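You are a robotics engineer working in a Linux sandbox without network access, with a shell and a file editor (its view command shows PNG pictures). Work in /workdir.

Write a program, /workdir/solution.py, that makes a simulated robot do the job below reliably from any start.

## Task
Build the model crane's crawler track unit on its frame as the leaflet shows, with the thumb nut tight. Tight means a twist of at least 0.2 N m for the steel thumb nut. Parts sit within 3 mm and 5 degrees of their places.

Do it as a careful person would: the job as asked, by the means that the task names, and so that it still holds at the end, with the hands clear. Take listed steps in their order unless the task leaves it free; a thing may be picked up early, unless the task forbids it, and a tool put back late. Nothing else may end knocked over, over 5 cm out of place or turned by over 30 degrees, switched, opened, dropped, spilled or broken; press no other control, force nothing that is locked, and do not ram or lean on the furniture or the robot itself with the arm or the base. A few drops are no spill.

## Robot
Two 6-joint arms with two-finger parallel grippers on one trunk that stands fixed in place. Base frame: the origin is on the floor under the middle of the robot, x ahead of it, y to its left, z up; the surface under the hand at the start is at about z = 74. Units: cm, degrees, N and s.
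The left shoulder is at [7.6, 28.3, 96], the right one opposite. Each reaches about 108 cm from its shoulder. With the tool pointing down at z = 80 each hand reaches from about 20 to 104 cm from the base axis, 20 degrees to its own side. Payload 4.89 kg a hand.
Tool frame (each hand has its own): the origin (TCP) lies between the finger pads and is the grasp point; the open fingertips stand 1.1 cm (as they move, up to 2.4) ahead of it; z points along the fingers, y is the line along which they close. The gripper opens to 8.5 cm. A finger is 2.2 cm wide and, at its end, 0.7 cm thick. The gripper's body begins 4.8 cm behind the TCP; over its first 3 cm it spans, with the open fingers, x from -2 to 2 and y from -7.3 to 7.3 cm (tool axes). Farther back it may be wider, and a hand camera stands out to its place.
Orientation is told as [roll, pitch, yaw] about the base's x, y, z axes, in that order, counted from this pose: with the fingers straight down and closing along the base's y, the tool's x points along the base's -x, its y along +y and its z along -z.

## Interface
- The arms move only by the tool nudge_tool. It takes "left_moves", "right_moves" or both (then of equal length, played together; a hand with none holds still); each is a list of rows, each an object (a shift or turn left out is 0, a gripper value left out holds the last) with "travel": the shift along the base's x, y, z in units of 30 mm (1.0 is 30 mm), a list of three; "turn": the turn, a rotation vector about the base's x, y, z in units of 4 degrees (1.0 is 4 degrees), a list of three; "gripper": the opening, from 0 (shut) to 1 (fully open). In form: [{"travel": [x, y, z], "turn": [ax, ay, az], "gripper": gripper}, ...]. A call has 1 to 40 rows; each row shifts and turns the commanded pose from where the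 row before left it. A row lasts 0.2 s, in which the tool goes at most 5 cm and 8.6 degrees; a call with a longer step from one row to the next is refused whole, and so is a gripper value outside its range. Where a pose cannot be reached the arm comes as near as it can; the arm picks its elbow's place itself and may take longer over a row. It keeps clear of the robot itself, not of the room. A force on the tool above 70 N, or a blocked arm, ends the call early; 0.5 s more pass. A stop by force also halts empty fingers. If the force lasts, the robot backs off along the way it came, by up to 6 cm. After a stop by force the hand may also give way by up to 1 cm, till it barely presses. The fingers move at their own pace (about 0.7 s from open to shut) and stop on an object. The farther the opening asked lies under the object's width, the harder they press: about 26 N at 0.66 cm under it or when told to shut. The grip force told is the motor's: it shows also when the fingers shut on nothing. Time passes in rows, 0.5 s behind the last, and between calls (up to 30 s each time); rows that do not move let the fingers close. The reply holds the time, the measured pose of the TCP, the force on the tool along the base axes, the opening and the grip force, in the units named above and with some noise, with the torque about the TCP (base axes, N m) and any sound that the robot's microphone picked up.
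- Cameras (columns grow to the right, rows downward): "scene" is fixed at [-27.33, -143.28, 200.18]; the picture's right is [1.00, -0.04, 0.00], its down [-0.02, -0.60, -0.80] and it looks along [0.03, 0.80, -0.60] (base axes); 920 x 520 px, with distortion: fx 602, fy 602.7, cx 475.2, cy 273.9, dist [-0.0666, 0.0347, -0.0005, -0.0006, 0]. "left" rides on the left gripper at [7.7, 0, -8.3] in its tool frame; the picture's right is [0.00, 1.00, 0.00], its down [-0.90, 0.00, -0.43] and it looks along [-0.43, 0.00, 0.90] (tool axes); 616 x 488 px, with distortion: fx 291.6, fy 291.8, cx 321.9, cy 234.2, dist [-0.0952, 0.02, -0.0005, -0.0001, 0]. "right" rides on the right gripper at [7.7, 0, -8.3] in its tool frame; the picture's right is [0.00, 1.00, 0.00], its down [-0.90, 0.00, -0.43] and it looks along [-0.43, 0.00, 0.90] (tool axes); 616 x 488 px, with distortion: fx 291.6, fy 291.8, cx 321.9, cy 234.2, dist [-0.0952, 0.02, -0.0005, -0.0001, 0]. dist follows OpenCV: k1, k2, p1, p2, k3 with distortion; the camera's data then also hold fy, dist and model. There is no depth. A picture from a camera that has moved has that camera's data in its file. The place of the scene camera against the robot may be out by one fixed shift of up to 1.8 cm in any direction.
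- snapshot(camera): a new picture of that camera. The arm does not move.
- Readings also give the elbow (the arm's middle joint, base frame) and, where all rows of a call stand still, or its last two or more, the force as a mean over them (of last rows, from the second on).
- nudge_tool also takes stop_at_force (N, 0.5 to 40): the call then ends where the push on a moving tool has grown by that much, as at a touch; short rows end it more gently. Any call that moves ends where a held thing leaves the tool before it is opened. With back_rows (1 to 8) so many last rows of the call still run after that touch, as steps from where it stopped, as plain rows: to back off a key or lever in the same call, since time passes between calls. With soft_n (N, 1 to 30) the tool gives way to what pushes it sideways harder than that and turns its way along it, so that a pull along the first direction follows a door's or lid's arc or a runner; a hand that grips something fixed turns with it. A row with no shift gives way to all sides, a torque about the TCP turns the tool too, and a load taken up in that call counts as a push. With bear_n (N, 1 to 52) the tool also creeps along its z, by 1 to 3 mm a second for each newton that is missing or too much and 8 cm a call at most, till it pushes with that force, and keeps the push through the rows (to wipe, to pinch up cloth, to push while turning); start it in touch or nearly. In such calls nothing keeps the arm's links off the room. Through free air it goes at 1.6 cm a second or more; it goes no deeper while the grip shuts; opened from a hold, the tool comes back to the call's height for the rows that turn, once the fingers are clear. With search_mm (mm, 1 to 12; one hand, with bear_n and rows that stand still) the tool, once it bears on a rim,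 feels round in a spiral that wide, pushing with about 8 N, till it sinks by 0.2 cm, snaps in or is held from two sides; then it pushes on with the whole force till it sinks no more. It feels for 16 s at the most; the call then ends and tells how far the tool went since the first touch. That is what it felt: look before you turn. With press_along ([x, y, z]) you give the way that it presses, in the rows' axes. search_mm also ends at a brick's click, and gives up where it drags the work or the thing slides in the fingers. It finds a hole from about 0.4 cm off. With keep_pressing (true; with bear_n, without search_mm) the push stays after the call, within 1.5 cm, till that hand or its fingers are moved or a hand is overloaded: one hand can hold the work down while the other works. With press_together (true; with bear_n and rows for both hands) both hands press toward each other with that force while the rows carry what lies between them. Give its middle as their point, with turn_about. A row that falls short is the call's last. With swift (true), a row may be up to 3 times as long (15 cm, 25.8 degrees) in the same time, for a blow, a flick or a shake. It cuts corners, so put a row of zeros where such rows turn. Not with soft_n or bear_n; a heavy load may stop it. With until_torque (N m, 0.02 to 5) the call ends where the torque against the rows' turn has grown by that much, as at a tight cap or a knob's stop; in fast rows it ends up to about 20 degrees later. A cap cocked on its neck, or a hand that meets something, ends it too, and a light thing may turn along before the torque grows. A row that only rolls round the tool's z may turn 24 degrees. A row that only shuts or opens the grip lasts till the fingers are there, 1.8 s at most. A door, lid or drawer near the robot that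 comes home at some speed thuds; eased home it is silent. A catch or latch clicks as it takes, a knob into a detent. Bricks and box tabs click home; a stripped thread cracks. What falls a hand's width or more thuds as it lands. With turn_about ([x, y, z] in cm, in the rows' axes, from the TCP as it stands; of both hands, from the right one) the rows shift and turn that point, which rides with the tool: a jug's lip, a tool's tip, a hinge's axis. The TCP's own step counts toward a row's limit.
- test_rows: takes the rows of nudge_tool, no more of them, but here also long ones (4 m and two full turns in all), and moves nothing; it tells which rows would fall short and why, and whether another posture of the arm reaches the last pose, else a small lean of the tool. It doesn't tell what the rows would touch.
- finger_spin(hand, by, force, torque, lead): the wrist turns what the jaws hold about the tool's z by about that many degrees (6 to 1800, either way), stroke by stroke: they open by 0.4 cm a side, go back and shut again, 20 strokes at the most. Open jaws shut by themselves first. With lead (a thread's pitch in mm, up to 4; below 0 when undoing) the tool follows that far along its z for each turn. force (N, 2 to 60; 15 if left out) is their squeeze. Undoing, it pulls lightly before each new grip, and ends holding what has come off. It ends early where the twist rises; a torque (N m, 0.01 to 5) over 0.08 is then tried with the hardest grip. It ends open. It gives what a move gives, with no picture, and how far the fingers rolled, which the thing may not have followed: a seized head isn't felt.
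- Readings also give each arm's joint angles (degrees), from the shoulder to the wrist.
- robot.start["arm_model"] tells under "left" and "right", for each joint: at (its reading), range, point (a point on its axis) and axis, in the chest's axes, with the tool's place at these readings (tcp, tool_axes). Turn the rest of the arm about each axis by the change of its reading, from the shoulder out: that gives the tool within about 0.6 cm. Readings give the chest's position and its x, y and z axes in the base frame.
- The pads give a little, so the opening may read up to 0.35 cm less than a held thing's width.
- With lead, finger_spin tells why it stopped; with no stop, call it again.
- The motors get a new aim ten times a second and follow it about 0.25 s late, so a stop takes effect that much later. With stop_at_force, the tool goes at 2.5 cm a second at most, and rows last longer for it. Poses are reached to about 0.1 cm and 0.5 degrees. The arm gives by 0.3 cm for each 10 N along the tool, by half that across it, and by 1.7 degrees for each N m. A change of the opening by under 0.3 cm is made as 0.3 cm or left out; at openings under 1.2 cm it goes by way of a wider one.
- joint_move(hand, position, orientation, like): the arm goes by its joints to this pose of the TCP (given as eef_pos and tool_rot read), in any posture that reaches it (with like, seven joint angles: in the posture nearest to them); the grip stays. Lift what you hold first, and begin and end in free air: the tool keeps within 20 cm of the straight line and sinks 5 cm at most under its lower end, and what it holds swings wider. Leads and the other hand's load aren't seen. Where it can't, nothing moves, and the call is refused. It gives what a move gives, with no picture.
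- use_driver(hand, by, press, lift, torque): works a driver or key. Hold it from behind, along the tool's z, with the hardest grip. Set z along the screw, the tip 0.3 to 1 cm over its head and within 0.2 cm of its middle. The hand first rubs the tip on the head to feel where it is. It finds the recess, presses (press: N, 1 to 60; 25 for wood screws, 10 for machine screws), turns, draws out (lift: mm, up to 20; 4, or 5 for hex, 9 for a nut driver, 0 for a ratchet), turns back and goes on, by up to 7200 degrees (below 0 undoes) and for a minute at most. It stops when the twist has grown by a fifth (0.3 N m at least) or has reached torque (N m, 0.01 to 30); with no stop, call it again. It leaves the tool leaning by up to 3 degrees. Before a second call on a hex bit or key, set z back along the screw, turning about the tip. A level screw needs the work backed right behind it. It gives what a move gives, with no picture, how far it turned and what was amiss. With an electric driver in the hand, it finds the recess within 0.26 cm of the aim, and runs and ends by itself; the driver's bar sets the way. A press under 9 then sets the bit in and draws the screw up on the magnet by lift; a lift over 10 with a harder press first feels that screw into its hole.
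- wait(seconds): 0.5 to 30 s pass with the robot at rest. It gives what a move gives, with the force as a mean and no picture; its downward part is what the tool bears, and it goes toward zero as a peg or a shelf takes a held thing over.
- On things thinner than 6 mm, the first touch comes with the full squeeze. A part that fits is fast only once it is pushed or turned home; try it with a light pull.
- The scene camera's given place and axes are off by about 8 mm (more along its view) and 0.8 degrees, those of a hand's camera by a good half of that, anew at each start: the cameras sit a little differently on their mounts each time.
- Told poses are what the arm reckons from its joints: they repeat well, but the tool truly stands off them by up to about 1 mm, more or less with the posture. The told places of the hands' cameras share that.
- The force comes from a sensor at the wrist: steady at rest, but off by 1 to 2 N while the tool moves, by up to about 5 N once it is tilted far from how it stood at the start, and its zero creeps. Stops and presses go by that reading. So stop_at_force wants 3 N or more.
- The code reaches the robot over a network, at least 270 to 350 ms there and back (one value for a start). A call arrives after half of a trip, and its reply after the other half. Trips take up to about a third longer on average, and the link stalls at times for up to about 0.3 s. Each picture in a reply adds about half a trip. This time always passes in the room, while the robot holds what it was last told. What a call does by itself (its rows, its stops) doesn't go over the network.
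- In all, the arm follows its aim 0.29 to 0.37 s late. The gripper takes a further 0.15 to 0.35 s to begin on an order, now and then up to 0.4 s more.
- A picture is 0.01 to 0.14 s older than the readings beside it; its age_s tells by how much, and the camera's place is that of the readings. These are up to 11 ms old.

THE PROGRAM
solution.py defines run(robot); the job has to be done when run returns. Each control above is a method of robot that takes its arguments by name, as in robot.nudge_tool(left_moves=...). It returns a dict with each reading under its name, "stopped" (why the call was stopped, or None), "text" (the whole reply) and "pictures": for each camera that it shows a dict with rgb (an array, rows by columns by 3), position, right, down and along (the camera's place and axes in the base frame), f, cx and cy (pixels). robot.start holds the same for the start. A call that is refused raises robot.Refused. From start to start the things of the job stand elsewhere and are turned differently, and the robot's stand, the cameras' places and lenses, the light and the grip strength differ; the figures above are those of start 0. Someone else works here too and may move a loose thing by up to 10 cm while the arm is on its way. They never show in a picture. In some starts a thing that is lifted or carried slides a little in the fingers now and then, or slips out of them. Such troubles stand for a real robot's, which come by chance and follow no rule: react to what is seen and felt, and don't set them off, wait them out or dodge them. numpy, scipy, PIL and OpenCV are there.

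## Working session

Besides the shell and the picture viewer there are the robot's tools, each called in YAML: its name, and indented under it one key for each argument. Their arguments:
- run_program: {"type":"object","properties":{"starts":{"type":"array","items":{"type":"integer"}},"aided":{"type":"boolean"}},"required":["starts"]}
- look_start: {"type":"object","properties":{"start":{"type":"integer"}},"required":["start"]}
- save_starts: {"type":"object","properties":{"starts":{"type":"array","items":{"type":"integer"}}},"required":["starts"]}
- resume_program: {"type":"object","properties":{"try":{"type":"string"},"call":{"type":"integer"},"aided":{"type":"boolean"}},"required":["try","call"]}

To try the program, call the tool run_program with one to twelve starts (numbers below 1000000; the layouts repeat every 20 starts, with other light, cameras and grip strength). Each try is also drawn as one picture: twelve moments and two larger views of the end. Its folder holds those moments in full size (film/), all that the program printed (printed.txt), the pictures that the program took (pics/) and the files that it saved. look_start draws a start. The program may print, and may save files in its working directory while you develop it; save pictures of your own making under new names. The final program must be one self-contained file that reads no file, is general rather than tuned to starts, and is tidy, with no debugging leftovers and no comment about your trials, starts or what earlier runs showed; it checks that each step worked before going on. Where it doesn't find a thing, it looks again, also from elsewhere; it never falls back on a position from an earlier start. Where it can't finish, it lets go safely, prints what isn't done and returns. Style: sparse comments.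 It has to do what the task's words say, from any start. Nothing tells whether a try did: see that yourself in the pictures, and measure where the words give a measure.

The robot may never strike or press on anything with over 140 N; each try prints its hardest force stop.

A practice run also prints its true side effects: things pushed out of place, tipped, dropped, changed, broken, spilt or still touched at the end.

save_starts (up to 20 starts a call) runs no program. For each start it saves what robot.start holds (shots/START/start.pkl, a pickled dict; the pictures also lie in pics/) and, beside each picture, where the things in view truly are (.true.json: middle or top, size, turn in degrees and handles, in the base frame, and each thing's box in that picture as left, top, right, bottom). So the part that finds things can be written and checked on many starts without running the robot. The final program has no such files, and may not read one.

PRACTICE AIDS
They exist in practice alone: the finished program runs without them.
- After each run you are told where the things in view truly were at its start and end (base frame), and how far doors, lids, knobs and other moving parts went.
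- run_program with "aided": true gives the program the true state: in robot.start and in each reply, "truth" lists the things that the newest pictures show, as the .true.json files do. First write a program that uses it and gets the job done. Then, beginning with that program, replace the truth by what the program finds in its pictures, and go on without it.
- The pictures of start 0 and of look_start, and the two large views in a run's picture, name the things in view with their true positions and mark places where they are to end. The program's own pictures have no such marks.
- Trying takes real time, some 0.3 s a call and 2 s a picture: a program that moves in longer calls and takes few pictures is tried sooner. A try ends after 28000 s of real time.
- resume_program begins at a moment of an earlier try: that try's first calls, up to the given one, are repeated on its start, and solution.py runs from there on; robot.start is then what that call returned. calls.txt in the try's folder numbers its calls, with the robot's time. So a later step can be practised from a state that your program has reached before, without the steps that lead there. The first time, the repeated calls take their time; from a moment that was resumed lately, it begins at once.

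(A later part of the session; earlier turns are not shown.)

run_program:
  starts: [0]
  aided: true

```text
start 0: the program ran to its end; ended at 51 s after 38 calls; force stops 0; side effects: none; picture: runs/002_start0/film.png
truly, at the start (base frame, cm): drive sprocket middle [48.6, -2.1, 76.2], turned -91.0 degrees; idler wheel middle [66.9, 17.3, 76.2], turned -41.0 degrees; road wheel middle [51.1, 18.6, 76.2], turned -17.0 degrees; road wheel middle [47.5, 12.2, 75.7], turned 127.0 degrees; crawler track middle [66.6, 2.6, 76.2], turned -84.0 degrees; guard plate middle [62.0, -20.3, 76.4], turned 0.0 degrees; steel thumb nut middle [50.9, -16.1, 76.0], turned 119.0 degrees; teal club t-shirt middle [70.1, 38.1, 77.8], its own corners (two of the hem, then the upper outer ends) [[61.9, 39.4, 74.2], [71.1, 40.8, 74.1], [72.0, 28.1, 74.1], [64.5, 45.7, 74.1]], the middle of its top edge [79.1, 32.2, 74.1], 16% lying open; track frame middle [57.5, -3.5, 77.5], turned -90.0 degrees; track kit board middle [61.0, -3.5, 75.0], turned -90.0 degrees; track leaflet middle [85.1, -3.3, 87.3], turned -90.0 degrees; teal club t-shirt middle [70.4, -50.7, 77.5], its own corners (two of the hem, then the upper outer ends) [[73.0, -55.0, 74.1], [69.3, -51.0, 74.1], [72.9, -39.7, 74.1], [73.8, -47.7, 74.1]], the middle of its top edge [72.3, -48.3, 80.6], 16% lying open
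truly, at the end (base frame, cm): drive sprocket middle [48.6, -2.1, 76.2], turned -91.0 degrees; idler wheel middle [66.9, 17.3, 76.2], turned -41.0 degrees; road wheel middle [51.1, 18.6, 76.2], turned -17.0 degrees; road wheel middle [47.5, 12.2, 75.7], turned 127.0 degrees; crawler track middle [66.6, 2.6, 76.2], turned -84.0 degrees; guard plate middle [62.0, -20.3, 76.4], turned 0.0 degrees; steel thumb nut middle [50.9, -16.1, 76.0], turned 119.0 degrees; track frame middle [57.5, -3.5, 77.5], turned -90.0 degrees; track kit board middle [61.0, -3.5, 75.0], turned -90.0 degrees; teal club t-shirt middle [70.1, 38.1, 77.8], its own corners (two of the hem, then the upper outer ends) [[61.9, 39.4, 74.2], [71.1, 40.8, 74.1], [72.0, 28.1, 74.1], [64.5, 45.7, 74.1]], the middle of its top edge [79.1, 32.2, 74.1], 16% lying open; track leaflet middle [85.1, -3.3, 87.3], turned -90.0 degrees
nt angles', 'right_elbow', "right joints allow a turn about the tool's z of", 'chest position', 'chest axes', 'truth', 'pictures'])
taken
dict_keys(['stopped', 'text', 'taken', 'truth', 'pictures'])
go right [ 79.31 -14.   100.58] -> [79.29, -14.11, 100.7] [-0.2, -45.2, 0.2] F [-0.7, -1.0, -0.9] w 8.53 t 4.5 None []
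go right [ 79.31  -3.5  100.58] -> [79.31, -3.43, 100.56] [0.3, -45.0, -0.5] F [-0.2, -1.4, -0.9] w 8.53 t 6.7 None []
go right [ 79.31   7.   100.58] -> [79.32, 6.88, 100.55] [-0.2, -44.9, 0.5] F [0.2, -1.4, -1.0] w 8.53 t 9.7 None []
go right [ 76.31 -14.    91.58] -> [76.37, -13.87, 91.54] [-0.2, -45.0, 0.0] F [0.1, -1.1, -0.9] w 8.53 t 13.4 None []
go right [76.31 -3.5  91.58] -> [76.27, -3.52, 91.54] [0.3, -44.8, -0.5] F [-0.5, -1.1, -1.1] w 8.53 t 15.7 None []
go right [76.31  7.   91.58] -> [76.32, 7.03, 91.59] [-0.3, -45.2, 0.5] F [-0.1, -0.9, -0.8] w 8.53 t 18.0 None []
go right [57.5 -3.5 95. ] -> [57.47, -3.44, 95.06] [0.4, -0.1, 0.0] F [0.3, -0.4, 0.6] w 8.53 t 20.9 None []
go right [60.  -3.5 84. ] -> [59.95, -3.53, 83.93] [-0.2, 0.2, 0.0] F [-0.2, -0.6, -0.4] w 8.53 t 22.6 None []
go right [60.  -8.5 83. ] -> [60.02, -8.54, 83.01] [0.0, 0.1, 0.0] F [0.3, 0.0, -0.2] w 8.53 t 24.6 None []
go right [60.   2.5 83. ] -> [60.03, 2.53, 82.99] [-0.1, -0.3, 0.0] F [0.2, 0.1, -0.6] w 8.53 t 27.1 None []
go right [ 63 -20  82] -> [62.89, -20.13, 82.1] [0.0, 0.1, 0.0] F [-0.6, 0.3, 0.0] w 8.53 t 29.9 None []
go right [ 54 -16  80] -> [54.06, -15.89, 79.97] [-0.3, 0.0, 0.0] F [0.1, 0.0, -0.9] w 8.53 t 31.9 None []
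go right [ 54 -16  86] -> [54.04, -16.04, 85.97] [0.3, 0.1, 0.0] F [-0.1, 0.0, 0.1] w 8.53 t 34.0 None []
go right [69.   2.6 86. ] -> [68.9, 2.69, 86.06] [-0.2, 0.1, 0.0] F [-0.1, -0.1, 0.1] w 8.53 t 36.2 None []
go right [69.   2.6 82. ] -> [69.04, 2.58, 82.01] [0.0, -0.1, 0.0] F [0.6, -0.1, -0.4] w 8.53 t 37.6 None []
go right [69.   2.6 86. ] -> [69.05, 2.59, 85.95] [0.0, -0.1, 0.0] F [0.7, -0.2, 0.2] w 8.53 t 39.3 None []
go right [51 -2 86] -> [50.94, -2.0, 86.0] [0.2, -0.1, 0.0] F [1.0, 0.3, -0.4] w 8.53 t 41.3 None []
go right [51 -2 81] -> [50.99, -2.05, 81.01] [0.1, 0.1, 0.0] F [0.6, 0.0, -0.3] w 8.53 t 42.7 None []
go right [52 15 81] -> [52.0, 15.09, 81.05] [0.0, 0.1, 0.0] F [0.1, 0.1, -0.1] w 8.53 t 45.2 None []
go right [69 17 81] -> [68.97, 16.93, 80.97] [-0.1, 0.0, 0.0] F [-0.1, -0.1, -0.5] w 8.53 t 47.7 None []
go right [ 60   0 100] -> [60.04, -0.0, 100.01] [0.1, -0.2, 0.0] F [0.1, -0.5, -0.7] w 8.53 t 50.7 None []
```

```bash
cd /workdir; ls runs/002_start0 runs/002_start0/*/ | head -80; head -40 runs/002_start0/printed.txt | cut -c1-400; head runs/002_start0/calls.txt
```

```text
runs/002_start0:
calls.txt
f0.pkl
f1.pkl
f2.pkl
film
film.png
g0.pkl
i0.pkl
l0.pkl
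l1.pkl
l2.pkl
l3.pkl
l4.pkl
l5.pkl
l6.pkl
n0.pkl
pics
printed.txt
r0.pkl
s0.pkl
solution.py
t0.pkl

runs/002_start0/film/:
00_0s.png
01_7s.png
02_13s.png
03_13s.png
04_21s.png
05_27s.png
06_32s.png
07_38s.png
08_43s.png
09_43s.png
10_48s.png
11_51s.png

runs/002_start0/pics/:
000_left.json
000_left.png
000_right.json
000_right.png
000_scene.json
000_scene.png
002_right.json
002_right.png
004_right.json
004_right.png
007_right.json
007_right.png
009_right.json
009_right.png
012_right.json
012_right.png
014_right.json
014_right.png
016_right.json
016_right.png
020_right.json
020_right.png
022_right.json
022_right.png
025_right.json
025_right.png
027_right.json
027_right.png
029_right.json
029_right.png
035_right.json
035_right.png
040_right.json
040_right.png
042_right.json
042_right.png
045_right.json
045_right.png
['Refused', 'start']
go right [68.49 -3.5  99.73] -> [68.48, -3.42, 99.71] [0.0, -24.9, 0.1] F [0.3, -1.4, -0.1] w 8.53 t 2.1 None []
t: 2.1
left_eef_pos: [67.81, 35.55, 104.82]
left_tool_rot: [0.0, 0.0, 0.0]
left_wrist_force: [0.0, 1.1, -0.5]
left_wrist_torque: [-0.13, -0.01, -0.01]
left_gripper_width: 8.53
left_grasp_force: 0.1
left_joint angles: [-6.5, 16.7, 0.0, 84.5, 101.2, 90.0, -6.5]
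left_elbow: [18.19, 42.69, 136.7]
right_eef_pos: [68.48, -3.42, 99.71]
right_tool_rot: [0.0, -24.9, 0.1]
right_wrist_force: [0.3, -1.4, -0.1]
right_wrist_torque: [0.13, 0.03, 0.11]
right_gripper_width: 8.53
right_grasp_force: 0.0
right_joint angles: [24.5, 26.1, 0.0, 88.6, 137.6, 100.0, 22.4]
right_elbow: [22.7, -33.59, 134.2]
right joints allow a turn about the tool's z of: [150.0, -190.0]
chest position: [0.01, 0.02, 95.99]
chest axes: [[1.0, 0.0001, -0.0001], [-0.0001, 1.0, -0.0001], [0.0001, 0.0001, 1.0]]
dict_keys(['stopped', 'text', 't', 'left_eef_pos', 'left_tool_rot', 'left_wrist_force', 'left_wrist_torque', 'left_gripper_width', 'left_grasp_force', 'left_joint angles', 'left_elbow', 'right_eef_pos', 'right_tool_rot', 'right_wrist_force', 'right_wrist_torque', 'right_gripper_width', 'right_grasp_force', 'right_joint angles', 'right_elbow', "right joints allow a turn about the tool's z of", 'che
taken
dict_keys(['stopped', 'text', 'taken', 'truth', 'pictures'])
go right [ 79.31 -14.   100.58] -> [79.29, -14.11, 100.7] [-0.2, -45.2, 0.2] F [-0.7, -1.0, -0.9] w 8.53 t 4.5 None []
go right [ 79.31  -3.5  100.58] -> [79.31, -3.43, 100.56] [0.3, -45.0, -0.5] F [-0.2, -1.4, -0.9] w 8.53 t 6.7 None []
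go right [ 79.31   7.   100.58] -> [79.32, 6.88, 100.55] [-0.2, -44.9, 0.5] F [0.2, -1.4, -1.0] w 8.53 t 9.7 None []
go right [ 76.31 -14.    91.58] -> [76.37, -13.87, 91.54] [-0.2, -45.0, 0.0] F [0.1, -1.1, -0.9] w 8.53 t 13.4 None []
go right [76.31 -3.5  91.58] -> [76.27, -3.52, 91.54] [0.3, -44.8, -0.5] F [-0.5, -1.1, -1.1] w 8.53 t 15.7 None []
go right [76.31  7.   91.58] -> [76.32, 7.03, 91.59] [-0.3, -45.2, 0.5] F [-0.1, -0.9, -0.8] w 8.53 t 18.0 None []
go right [57.5 -3.5 95. ] -> [57.47, -3.44, 95.06] [0.4, -0.1, 0.0] F [0.3, -0.4, 0.6] w 8.53 t 20.9 None []
go right [60.  -3.5 84. ] -> [59.95, -3.53, 83.93] [-0.2, 0.2, 0.0] F [-0.2, -0.6, -0.4] w 8.53 t 22.6 None []
go right [60.  -8.5 83. ] -> [60.02, -8.54, 83.01] [0.0, 0.1, 0.0] F [0.3, 0.0, -0.2] w 8.53 t 24.6 None []
go right [60.   2.5 83. ] -> [60.03, 2.53, 82.99] [-0.1, -0.3, 0.0] F [0.2, 0.1, -0.6] w 8.53 t 27.1 None []
go right [ 63 -20  82] -> [62.89, -20.13, 82.1] [0.0, 0.1, 0.0] F [-0.6, 0.3, 0.0] w 8.53 t 29.9 None []
go right [ 54 -16  80] -> [54.06, -15.89, 79.97] [-0.3, 0.0, 0.0] F [0.1, 0.0, -0.9] w 8.53 t 31.9 None []
go right [ 54 -16  86] -> [54.04, -16.04, 85.97] [0.3, 0.1, 0.0] F [-0.1, 0.0, 0.1] w 8.53 t 34.0 None []
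go right [69.   2.6 86. ] -> [68.9, 2.69, 86.06] [-0.2, 0.1, 0.0] F [-0.1, -0.1, 0.1] w 8.53 t 36.2 None []
go right [69.   2.6 82. ] -> [69.04, 2.58, 82.01] [0.0, -0.1, 0.0] F [0.6, -0.1, -0.4] w 8.53 t 37.6 None []
1 2.1 s nudge_tool
2 2.5 s snapshot
3 4.5 s nudge_tool
4 4.9 s snapshot
5 6.7 s nudge_tool
6 7.1 s snapshot
7 9.7 s nudge_tool
8 10.2 s snapshot
9 13.4 s nudge_tool
10 13.8 s snapshot
```

```bash
cd /workdir; cat > mont.py <<'E'
import sys,pickle,numpy as np
from PIL import Image, ImageDraw
def load(f):
    if f.endswith('.pkl'):
        p=pickle.load(open(f,'rb')); p=p[0] if isinstance(p,tuple) else p
        return Image.fromarray(p['rgb'])
    return Image.open(f).convert('RGB')
def mont(files,out='m.png',cols=3,crop=None,scale=1,rot=False):
    ims=[]
    for f in files:
        im=load(f) if isinstance(f,str) else (Image.fromarray(f) if isinstance(f,np.ndarray) else f)
        if crop: im=im.crop(crop)
        if rot: im=im.rotate(180)
        if scale!=1: im=im.resize((int(im.width*scale),int(im.height*scale)),Image.LANCZOS)
        if isinstance(f,str): ImageDraw.Draw(im).text((2,2),f[-28:],fill=(255,0,255))
        ims.append(im)
    w=max(i.width for i in ims);h=max(i.height for i in ims)
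    W=Image.new('RGB',(w*min(cols,len(ims)),h*((len(ims)+cols-1)//cols)))
    for i,im in enumerate(ims): W.paste(im,((i%cols)*w,(i//cols)*h))
    W.save(out)
E
python3 -c "
from mont import *
d='runs/002_start0/'
mont([d+f'l{i}.pkl' for i in (3,2,1,6,5,4)],rot=True)
mont([d+'l0.pkl'],'m2.png',rot=True,scale=2)
"
```

```text
(no output)
```

View /workdir/m.png

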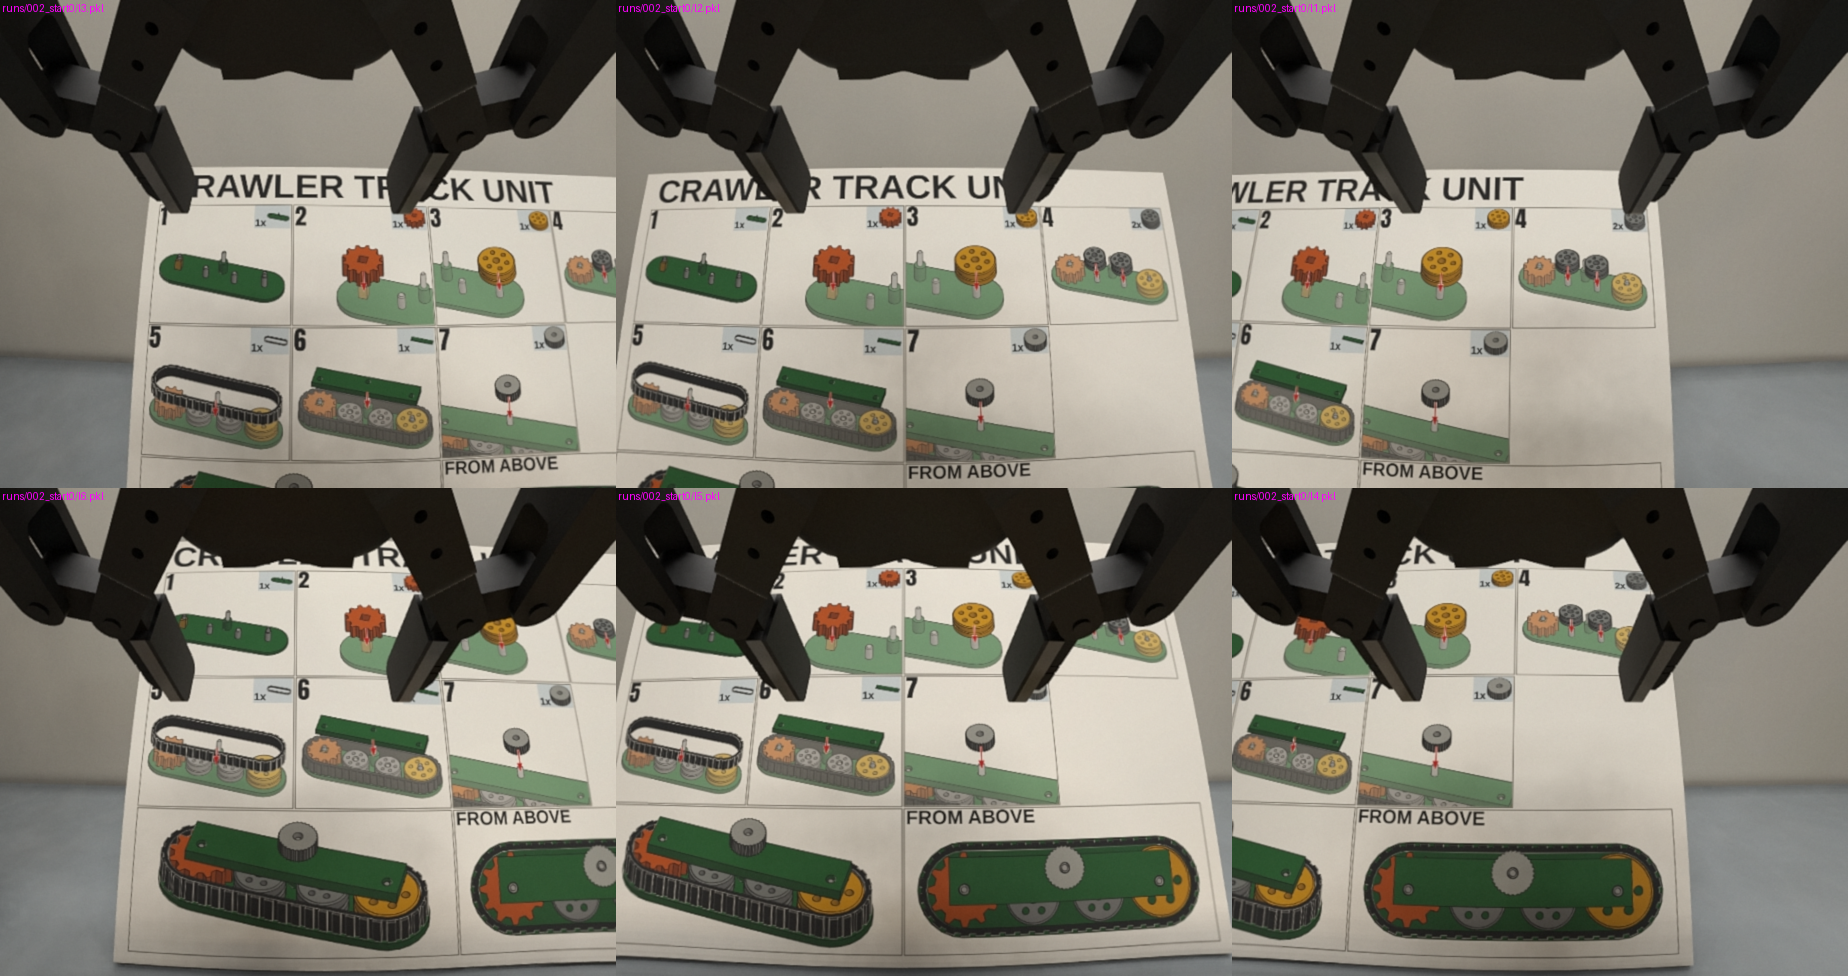

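```bash
cd /workdir; python3 -c "
from mont import *
d='runs/002_start0/'
mont([d+f'{i}.pkl' for i in ('f0','f2','g0','t0')],rot=False,cols=2,crop=(0,0,616,330),scale=1.5)
mont([d+f'{i}.pkl' for i in ('n0','s0','r0','i0')],'m2.png',rot=False,cols=2,crop=(170,70,470,300),scale=2.5)
"
```

```text
(no output)
```

View /workdir/m.png

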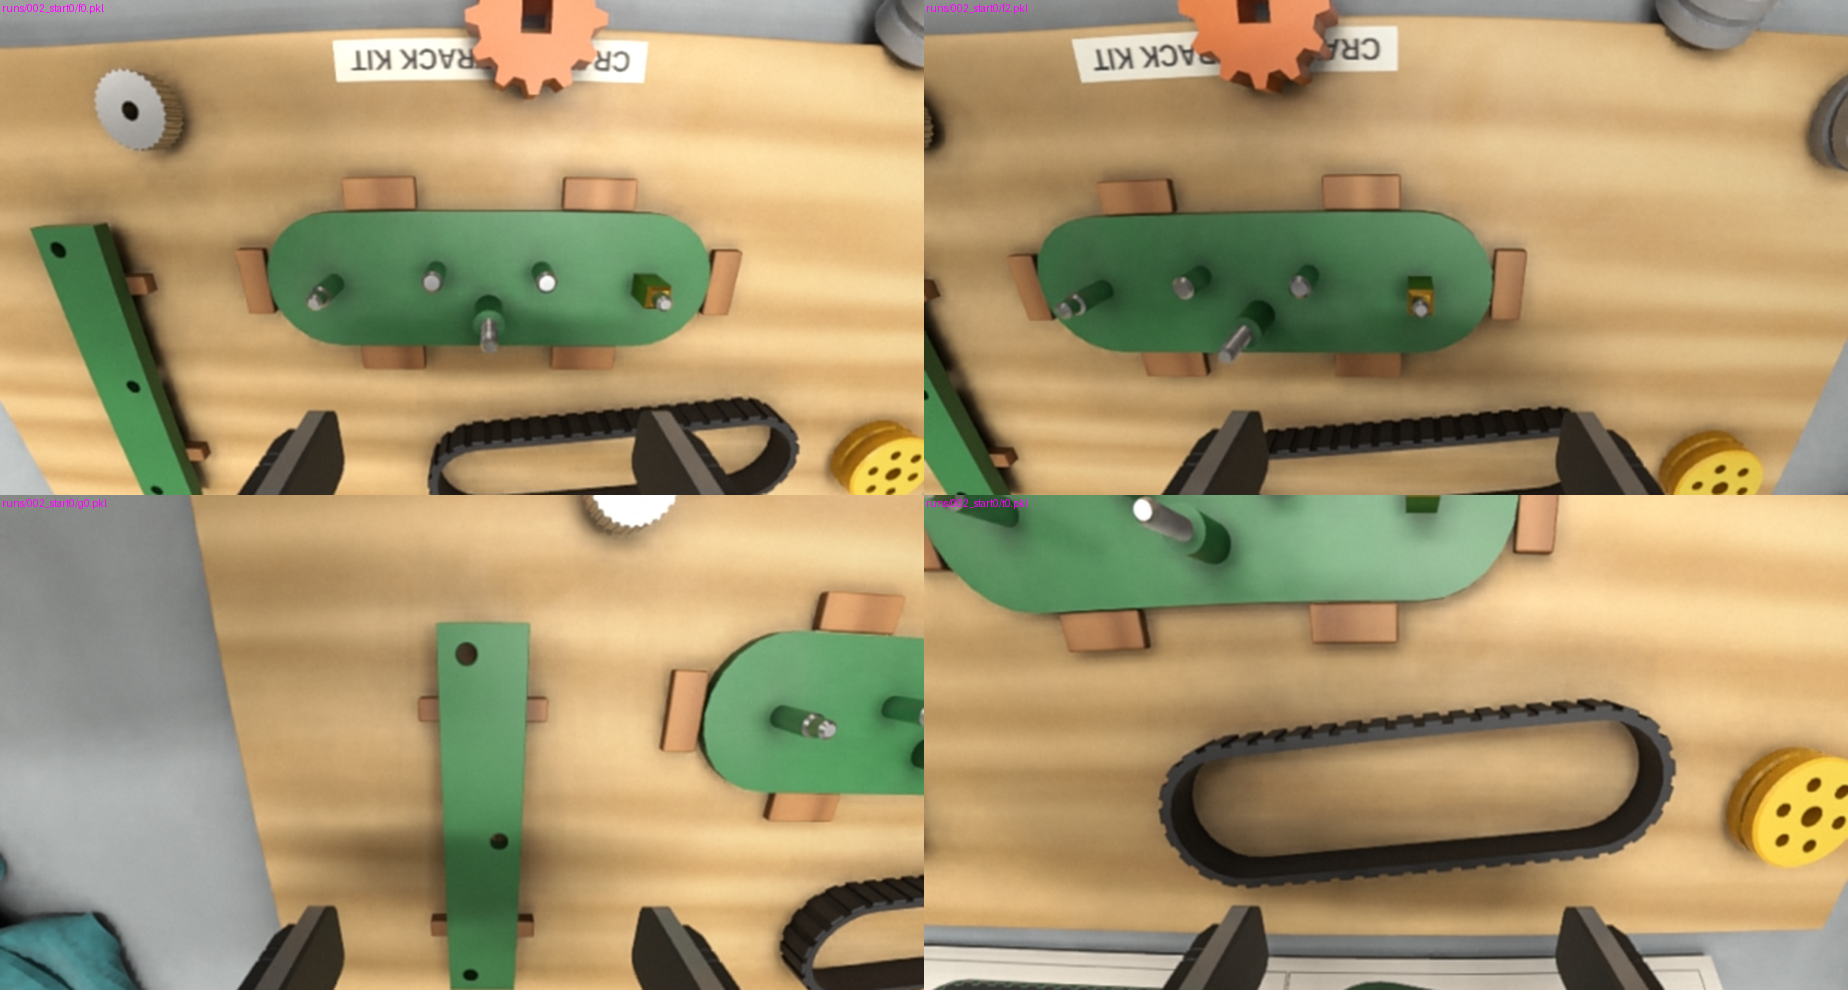

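View /workdir/m2.png

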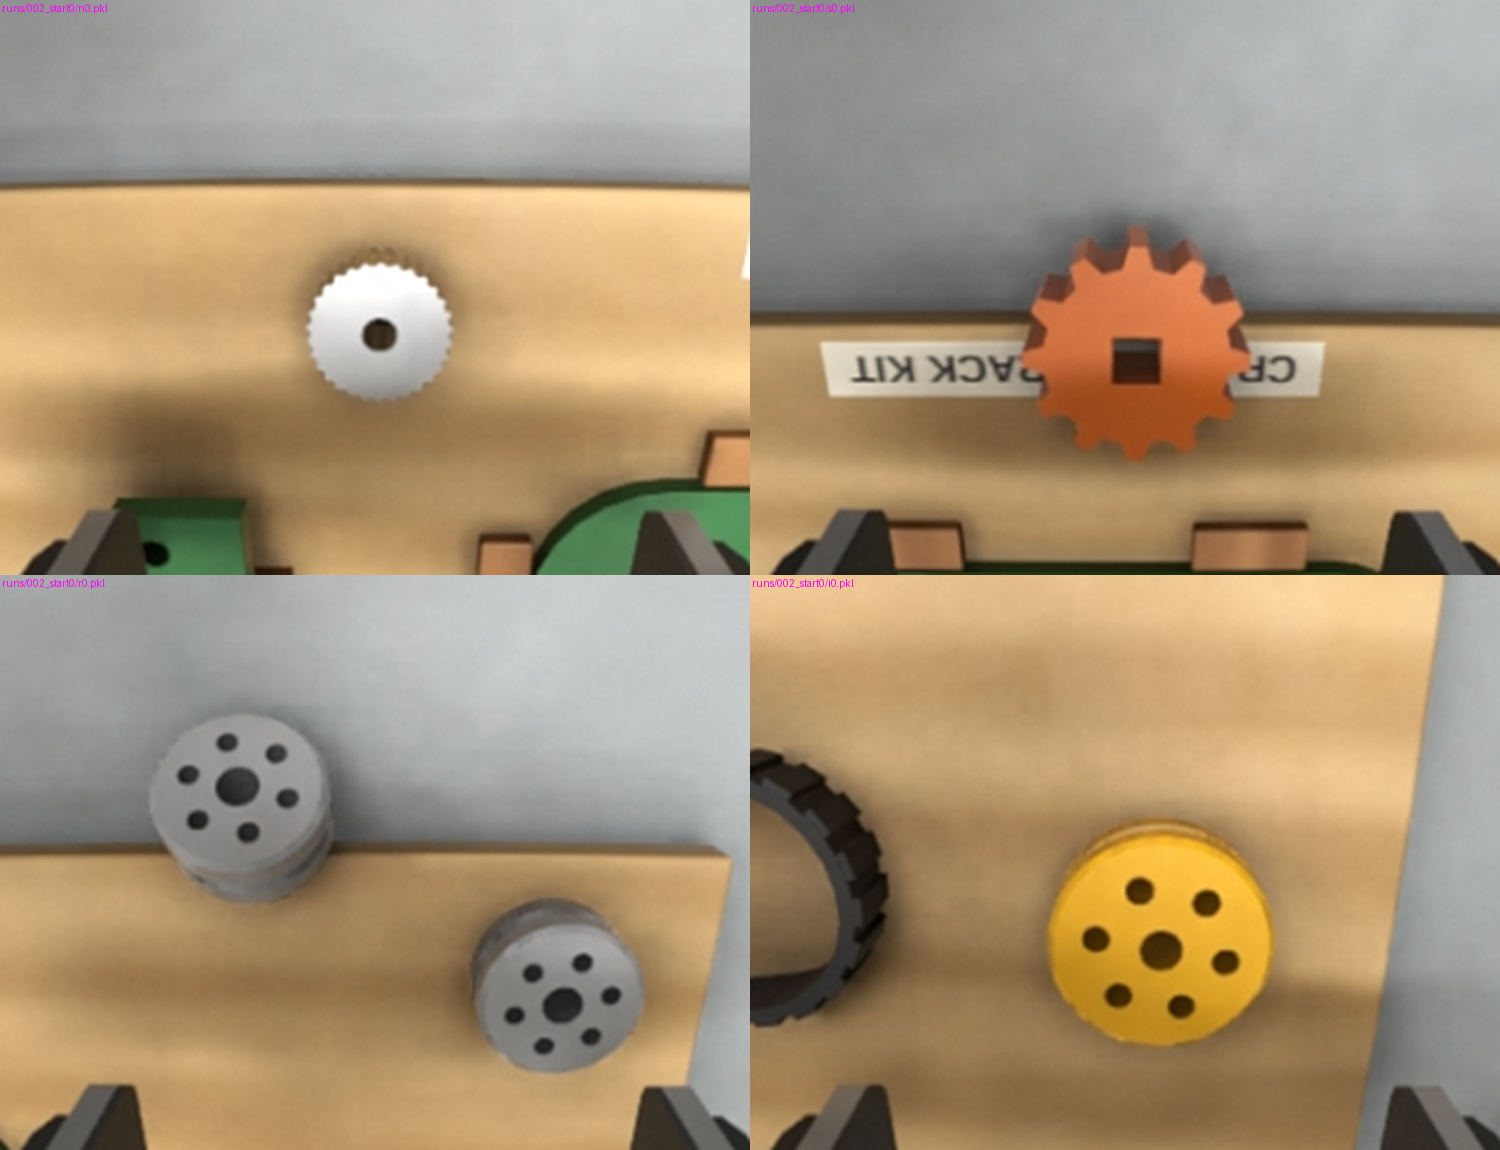

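```bash
cd /workdir; cat > base.py <<'E'
import numpy as np, cv2, pickle
from scipy.spatial.transform import Rotation as Rot
R0 = np.diag([-1.0, 1.0, -1.0])
def rpy(r,p,y): return Rot.from_euler('xyz',[r,p,y],degrees=True).as_matrix() @ R0
LOG=open('log.txt','w')
def log(*a): print(*a,file=LOG,flush=True)
class Rig:
    def __init__(s, robot):
        s.robot=robot; s.r=robot.start; s.n=0
        s.cmd={h:s.pose(h) for h in ('left','right')}
    def pose(s,h):
        return np.array(s.r[h+'_eef_pos'],float), rpy(*s.r[h+'_tool_rot'])
    def rows(s,h,p,R=None,g=None,step=4.0,turn=7.0,hold=0):
        p0,Ra=s.cmd[h]
        d=np.array(p,float)-p0
        w=np.zeros(3) if R is None else np.degrees(Rot.from_matrix(R@Ra.T).as_rotvec())
        n=int(max(1,np.ceil(np.linalg.norm(d)/step),np.ceil(np.linalg.norm(w)/turn)))
        rows=[dict(travel=list(map(float,d/n/3)),turn=list(map(float,w/n/4))) for _ in range(n)]
        if g is not None: rows[0]['gripper']=g
        s.cmd[h]=(np.array(p,float),Ra if R is None else R)
        return rows+[dict(travel=[0,0,0])]*hold
    def rep(s,h,tag):
        r=s.r; p,R=s.pose(h)
        log(tag,h,np.round(s.cmd[h][0],2),'err',np.round(p-s.cmd[h][0],2),np.round(np.degrees(Rot.from_matrix(R@s.cmd[h][1].T).as_rotvec()),1),'F',r[h+'_wrist_force'],'w',r[h+'_gripper_width'],'t',r['t'],r['stopped'])
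    def go(s,h,p,R=None,g=None,step=4.0,turn=7.0,hold=0,**k):
        rows=s.rows(h,p,R,g,step,turn,hold)
        for i in range(0,len(rows),40):
            s.r=s.robot.nudge_tool(**{h+'_moves':rows[i:i+40]},**k)
        s.rep(h,'go')
        return s.r
    def wait(s,h,t):
        s.r=s.robot.wait(seconds=t); s.rep(h,'  wait')
    def snap(s,h,name):
        r=s.robot.snapshot(camera=h)
        pickle.dump((r['pictures'][h],{k:v for k,v in s.r.items() if k!='pictures'},r.get('truth')),open(name+'.pkl','wb'))
        return r
E
cat base.py > solution.py; cat >> solution.py <<'E'
def run(robot):
    g=Rig(robot)
    h='right'
    C=np.array([7.7,0,-8.3])
    def cam(c,R,name):
        g.go(h,np.array(c)-R@C,R,hold=2); g.snap(h,name)
    def aim(t,d,R,name,ang=15):
        a=np.radians(ang)
        cam(np.array(t)-d*(R@np.array([-np.sin(a),0,np.cos(a)])),R,name)
    P=np.array([57.5,-3.5,90.])
    g.go(h,P,rpy(0,0,0)); g.wait(h,0.5); g.wait(h,2)
    for d in ([0.05,0,0],[0.05,0,0],[-0.05,0,0],[0,0.05,0],[0,0.05,0],[0,-0.1,0],[0,0,-0.1],[0,0,-1],[0,0,-1],[0,0,1],[0,0,0],[0,0,0],[0,3,0],[0,-3,0]):
        P=P+d; g.go(h,P); g.wait(h,0.5)
    P=P+[0,0,-2]; g.go(h,P,step=0.3); g.wait(h,0.5)
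    P=P+[0,0,-2]; g.go(h,P,step=0.3,stop_at_force=5); g.wait(h,0.5)
    F=np.array([57.5,-3.5,76.5])
    i=0
    for yaw in (0,45,90,135,90,0,-45,-90,-130):
        aim(F,16.5,rpy(0,0,yaw),f'f{i}',20); i+=1
    g.go(h,[57.5,-3.5,90],rpy(0,0,0))
    for r,p in ((0,-25),(25,0),(0,20),(-25,0)):
        aim(F,19,rpy(r,p,0),f'f{i}',20); i+=1
    aim(F,30,rpy(0,0,0),f'f{i}',15); i+=1
    for j,y in enumerate((-6.3,-2.1,2.1,6.3)):
        aim(F+[0,y,1],7,rpy(0,-45,0),f'a{j}',5)
    g.go(h,[57.5,-3.5,90],rpy(0,0,0))
    for j,w in enumerate((0.7,0.5,0.3,0.0,1.0)):
        g.go(h,[45,-10,95],g=w,hold=6); g.snap(h,f'w{j}')
    R=rpy(0,-20,0)
    aim([50.9,-16.1,76.7],10,R,'n0',0)
    aim([48.6,-2.1,77.1],11,R,'s0',0)
    aim([51.1,18.6,77.1],11,R,'r0',0)
    aim([66.9,17.3,77.1],11,R,'i0',0)
    aim([66.6,2.6,77.1],14,rpy(0,0,0),'t0',5)
    aim([66.6,2.6,77.1],16,rpy(0,0,0),'t1',28)
    aim([62,-20.3,76.8],14,rpy(0,0,0),'g0',15)
    aim([62,-20.3,76.8],14,rpy(0,0,-90),'g1',5)
    aim([62,-20.3,76.8],14,rpy(0,0,-90),'g2',28)
    g.go(h,[57.5,-12,100],rpy(0,0,0))
    g.go('left',[57.5,22,92],rpy(0,0,0),g=0.5)
    aim([55,22,98],28,rpy(0,-60,90),'L0',20)
    g.go('left',[57.5,22,92],rpy(0,0,90)); g.snap(h,'L1')
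E
```

```text
(no output)
```

run_program:
  starts: [0]

```text
start 0: the program ran to its end; ended at 174 s after 107 calls; force stops 0; side effects: none; picture: runs/003_start0/film.png
truly, at the start (base frame, cm): drive sprocket middle [48.6, -2.1, 76.2], turned -91.0 degrees; idler wheel middle [66.9, 17.3, 76.2], turned -41.0 degrees; road wheel middle [51.1, 18.6, 76.2], turned -17.0 degrees; road wheel middle [47.5, 12.2, 75.7], turned 127.0 degrees; crawler track middle [66.6, 2.6, 76.2], turned -84.0 degrees; guard plate middle [62.0, -20.3, 76.4], turned 0.0 degrees; steel thumb nut middle [50.9, -16.1, 76.0], turned 119.0 degrees; teal club t-shirt middle [70.1, 38.1, 77.8], its own corners (two of the hem, then the upper outer ends) [[61.9, 39.4, 74.2], [71.1, 40.8, 74.1], [72.0, 28.1, 74.1], [64.5, 45.7, 74.1]], the middle of its top edge [79.1, 32.2, 74.1], 16% lying open; track frame middle [57.5, -3.5, 77.5], turned -90.0 degrees; track kit board middle [61.0, -3.5, 75.0], turned -90.0 degrees; track leaflet middle [85.1, -3.3, 87.3], turned -90.0 degrees; teal club t-shirt middle [70.4, -50.7, 77.5], its own corners (two of the hem, then the upper outer ends) [[73.0, -55.0, 74.1], [69.3, -51.0, 74.1], [72.9, -39.7, 74.1], [73.8, -47.7, 74.1]], the middle of its top edge [72.3, -48.3, 80.6], 16% lying open
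truly, at the end (base frame, cm): drive sprocket middle [48.6, -2.1, 76.2], turned -91.0 degrees; idler wheel middle [66.9, 17.3, 76.2], turned -41.0 degrees; road wheel middle [51.1, 18.6, 76.2], turned -17.0 degrees; road wheel middle [47.5, 12.2, 75.7], turned 127.0 degrees; crawler track middle [66.6, 2.6, 76.2], turned -84.0 degrees; guard plate middle [62.0, -20.3, 76.4], turned 0.0 degrees; steel thumb nut middle [50.9, -16.1, 76.0], turned 119.0 degrees; teal club t-shirt middle [70.1, 38.1, 77.8], its own corners (two of the hem, then the upper outer ends) [[61.9, 39.4, 74.2], [71.1, 40.8, 74.1], [72.0, 28.1, 74.1], [64.5, 45.7, 74.1]], the middle of its top edge [79.1, 32.2, 74.1], 16% lying open; track frame middle [57.5, -3.5, 77.5], turned -90.0 degrees; track kit board middle [61.0, -3.5, 75.0], turned -90.0 degrees; track leaflet middle [85.1, -3.3, 87.3], turned -90.0 degrees
```

```bash
cd /workdir; sed 's/ right//; s/F \[.*\] w/w/; s/  */ /g' runs/003_start0/log.txt | head -56; python3 -c "
from mont import *
d='runs/003_start0/'
mont([d+f'{i}.pkl' for i in ('a0','a1','a3','L0','L1','w2')],rot=True,cols=3)
"
```

```text
go [57.5 -3.5 90. ] err [ 0.03 0.05 -0.01] [-0.2 0.1 0. ] w 8.53 t 2.5 None
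 wait [57.5 -3.5 90. ] err [0.04 0.01 0.03] [0. 0. 0.] w 8.53 t 3.9 None
 wait [57.5 -3.5 90. ] err [0.04 0.01 0.03] [0. 0.1 0. ] w 8.53 t 6.7 None
go [57.55 -3.5 90. ] err [-0.01 0.01 0.03] [0. 0.1 0. ] w 8.53 t 7.9 None
 wait [57.55 -3.5 90. ] err [-0.01 0.01 0.03] [0. 0.1 0. ] w 8.53 t 9.3 None
go [57.6 -3.5 90. ] err [ 0.02 -0.01 0.03] [0. 0.1 0. ] w 8.53 t 10.5 None
 wait [57.6 -3.5 90. ] err [0.02 0. 0.04] [0. 0.1 0. ] w 8.53 t 12.0 None
go [57.55 -3.5 90. ] err [0.07 0. 0.04] [0. 0.1 0. ] w 8.53 t 13.2 None
 wait [57.55 -3.5 90. ] err [0.07 0. 0.04] [0. 0.1 0. ] w 8.53 t 14.5 None
go [57.55 -3.45 90. ] err [-0.01 0.07 0.05] [0. 0. 0.] w 8.53 t 15.7 None
 wait [57.55 -3.45 90. ] err [-0.01 0.06 0.05] [0. 0.1 0. ] w 8.53 t 17.3 None
go [57.55 -3.4 90. ] err [-0.01 0.01 0.05] [0. 0.1 0. ] w 8.53 t 18.4 None
 wait [57.55 -3.4 90. ] err [-0.01 0.01 0.05] [0. 0.1 0. ] w 8.53 t 19.8 None
go [57.55 -3.5 90. ] err [-0.04 0.02 0.02] [0. 0. 0.] w 8.53 t 21.1 None
 wait [57.55 -3.5 90. ] err [-0.04 0.02 0.02] [0. 0.1 0. ] w 8.53 t 22.5 None
go [57.55 -3.5 89.9 ] err [-0.01 0. 0.02] [0. 0.1 0. ] w 8.53 t 23.7 None
 wait [57.55 -3.5 89.9 ] err [-0.01 0. 0.03] [0. 0.1 0. ] w 8.53 t 25.1 None
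go [57.55 -3.5 88.9 ] err [0. 0. 0.04] [0. 0.1 0. ] w 8.53 t 26.3 None
 wait [57.55 -3.5 88.9 ] err [0. 0. 0.04] [0. 0. 0.] w 8.53 t 27.7 None
go [57.55 -3.5 87.9 ] err [-0.01 0.01 0.06] [0. 0.1 0. ] w 8.53 t 28.9 None
 wait [57.55 -3.5 87.9 ] err [0. 0.01 0.08] [0. 0. 0.] w 8.53 t 30.3 None
go [57.55 -3.5 88.9 ] err [0. 0. 0.04] [0. 0. 0.] w 8.53 t 31.5 None
 wait [57.55 -3.5 88.9 ] err [0.01 0. 0.04] [0. 0.1 0. ] w 8.53 t 32.9 None
go [57.55 -3.5 88.9 ] err [0.01 0. 0.04] [0. 0. 0.] w 8.53 t 34.1 None
 wait [57.55 -3.5 88.9 ] err [0.01 0. 0.04] [0. 0.1 0. ] w 8.53 t 35.5 None
go [57.55 -3.5 88.9 ] err [0.01 0. 0.04] [0. 0.1 0. ] w 8.53 t 36.6 None
 wait [57.55 -3.5 88.9 ] err [0.01 0. 0.04] [0. 0.1 0. ] w 8.53 t 38.0 None
go [57.55 -0.5 88.9 ] err [0.01 0. 0.09] [-0.1 0.1 0. ] w 8.53 t 39.2 None
 wait [57.55 -0.5 88.9 ] err [ 0.03 -0.03 0.09] [0. 0. 0.] w 8.53 t 40.6 None
go [57.55 -3.5 88.9 ] err [0.02 0.1 0.04] [0.1 0. 0. ] w 8.53 t 41.9 None
 wait [57.55 -3.5 88.9 ] err [ 0.02 -0.02 0.08] [0. 0. 0.] w 8.53 t 43.4 None
go [57.55 -3.5 86.9 ] err [-0.01 -0.03 0.05] [0. 0.1 0. ] w 8.53 t 45.7 None
 wait [57.55 -3.5 86.9 ] err [ 0. 0. -0.01] [0. 0.1 0. ] w 8.53 t 47.1 None
go [57.55 -3.5 84.9 ] err [ 0.02 -0.02 0.03] [0. 0.1 0. ] w 8.53 t 49.5 None
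 wait [57.55 -3.5 84.9 ] err [ 0.02 -0.02 0.05] [0. 0.1 0. ] w 8.53 t 50.9 None
go [59.56 -3.5 83.7 ] err [ 0.01 0.03 -0.03] [0. 0.1 0. ] w 8.53 t 52.4 None
go [58.95 -2.05 83.7 ] err [-0.04 0.06 -0.04] [-0.1 0.1 -0. ] w 8.53 t 55.8 None
go [57.5 -1.44 83.7 ] err [-0.06 0.04 -0.02] [-0. 0.1 0.1] w 8.53 t 59.2 None
go [56.05 -2.05 83.7 ] err [-0.06 -0. 0.01] [ 0.1 -0.1 -0.1] w 8.53 t 62.5 None
go [57.5 -1.44 83.7 ] err [-0.01 0.04 -0.05] [-0.1 0.1 0.1] w 8.53 t 65.8 None
go [59.56 -3.5 83.7 ] err [0.02 0. 0.02] [0. 0. 0.] w 8.53 t 70.4 None
go [58.95 -4.95 83.7 ] err [-0.01 0.04 -0.01] [-0.1 0.1 0. ] w 8.53 t 73.8 None
go [57.5 -5.56 83.7 ] err [ 0. 0.01 -0.05] [0. 0. 0.2] w 8.53 t 77.3 None
go [56.18 -5.08 83.7 ] err [-0.03 0.02 -0.03] [0. 0. 0.2] w 8.53 t 80.4 None
go [57.5 -3.5 90. ] err [ 0.01 -0.06 -0.02] [ 0. -0.1 0.1] w 8.53 t 85.8 None
go [54.55 -3.5 85.67] err [-0.07 0.01 -0.04] [-0.2 0.1 -0.1] w 8.53 t 88.0 None
go [58.7 -7.54 85.16] err [-0.01 -0.02 0.06] [ 0.1 -0.3 -0.1] w 8.53 t 91.2 None
go [61.9 -3.5 85.07] err [-0.03 -0.03 0.01] [ 0. 0.2 -0.1] w 8.53 t 94.1 None
go [58.7 0.54 85.16] err [-0.04 0.01 0.07] [-0.1 -0.2 -0.2] w 8.53 t 97.1 None
go [57.44 -3.5 97.18] err [-0.08 -0.05 0.01] [ 0. -0.1 0. ] w 8.53 t 100.0 None
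go [63.45 -9.8 81.58] err [-0.07 0. 0.03] [0.1 0.1 0.2] w 8.53 t 103.5 None
go [63.45 -5.6 81.58] err [-0.1 -0.04 -0.03] [-0. 0.1 0.1] w 8.53 t 105.8 None
go [63.45 -1.4 81.58] err [-0.05 -0.01 -0.05] [-0. 0.1 0.1] w 8.53 t 108.2 None
go [63.45 2.8 81.58] err [-0.08 0.01 0.06] [-0. 0.1 0.1] w 8.53 t 110.5 None
go [57.5 -3.5 90. ] err [-0.1 0. -0.03] [-0.2 -0.1 -0. ] w 8.53 t 113.6 None
go [ 45. -10. 95.] err [-0.07 0.03 -0.08] [0.1 0. 0. ] w 5.92 t 116.7 None
```

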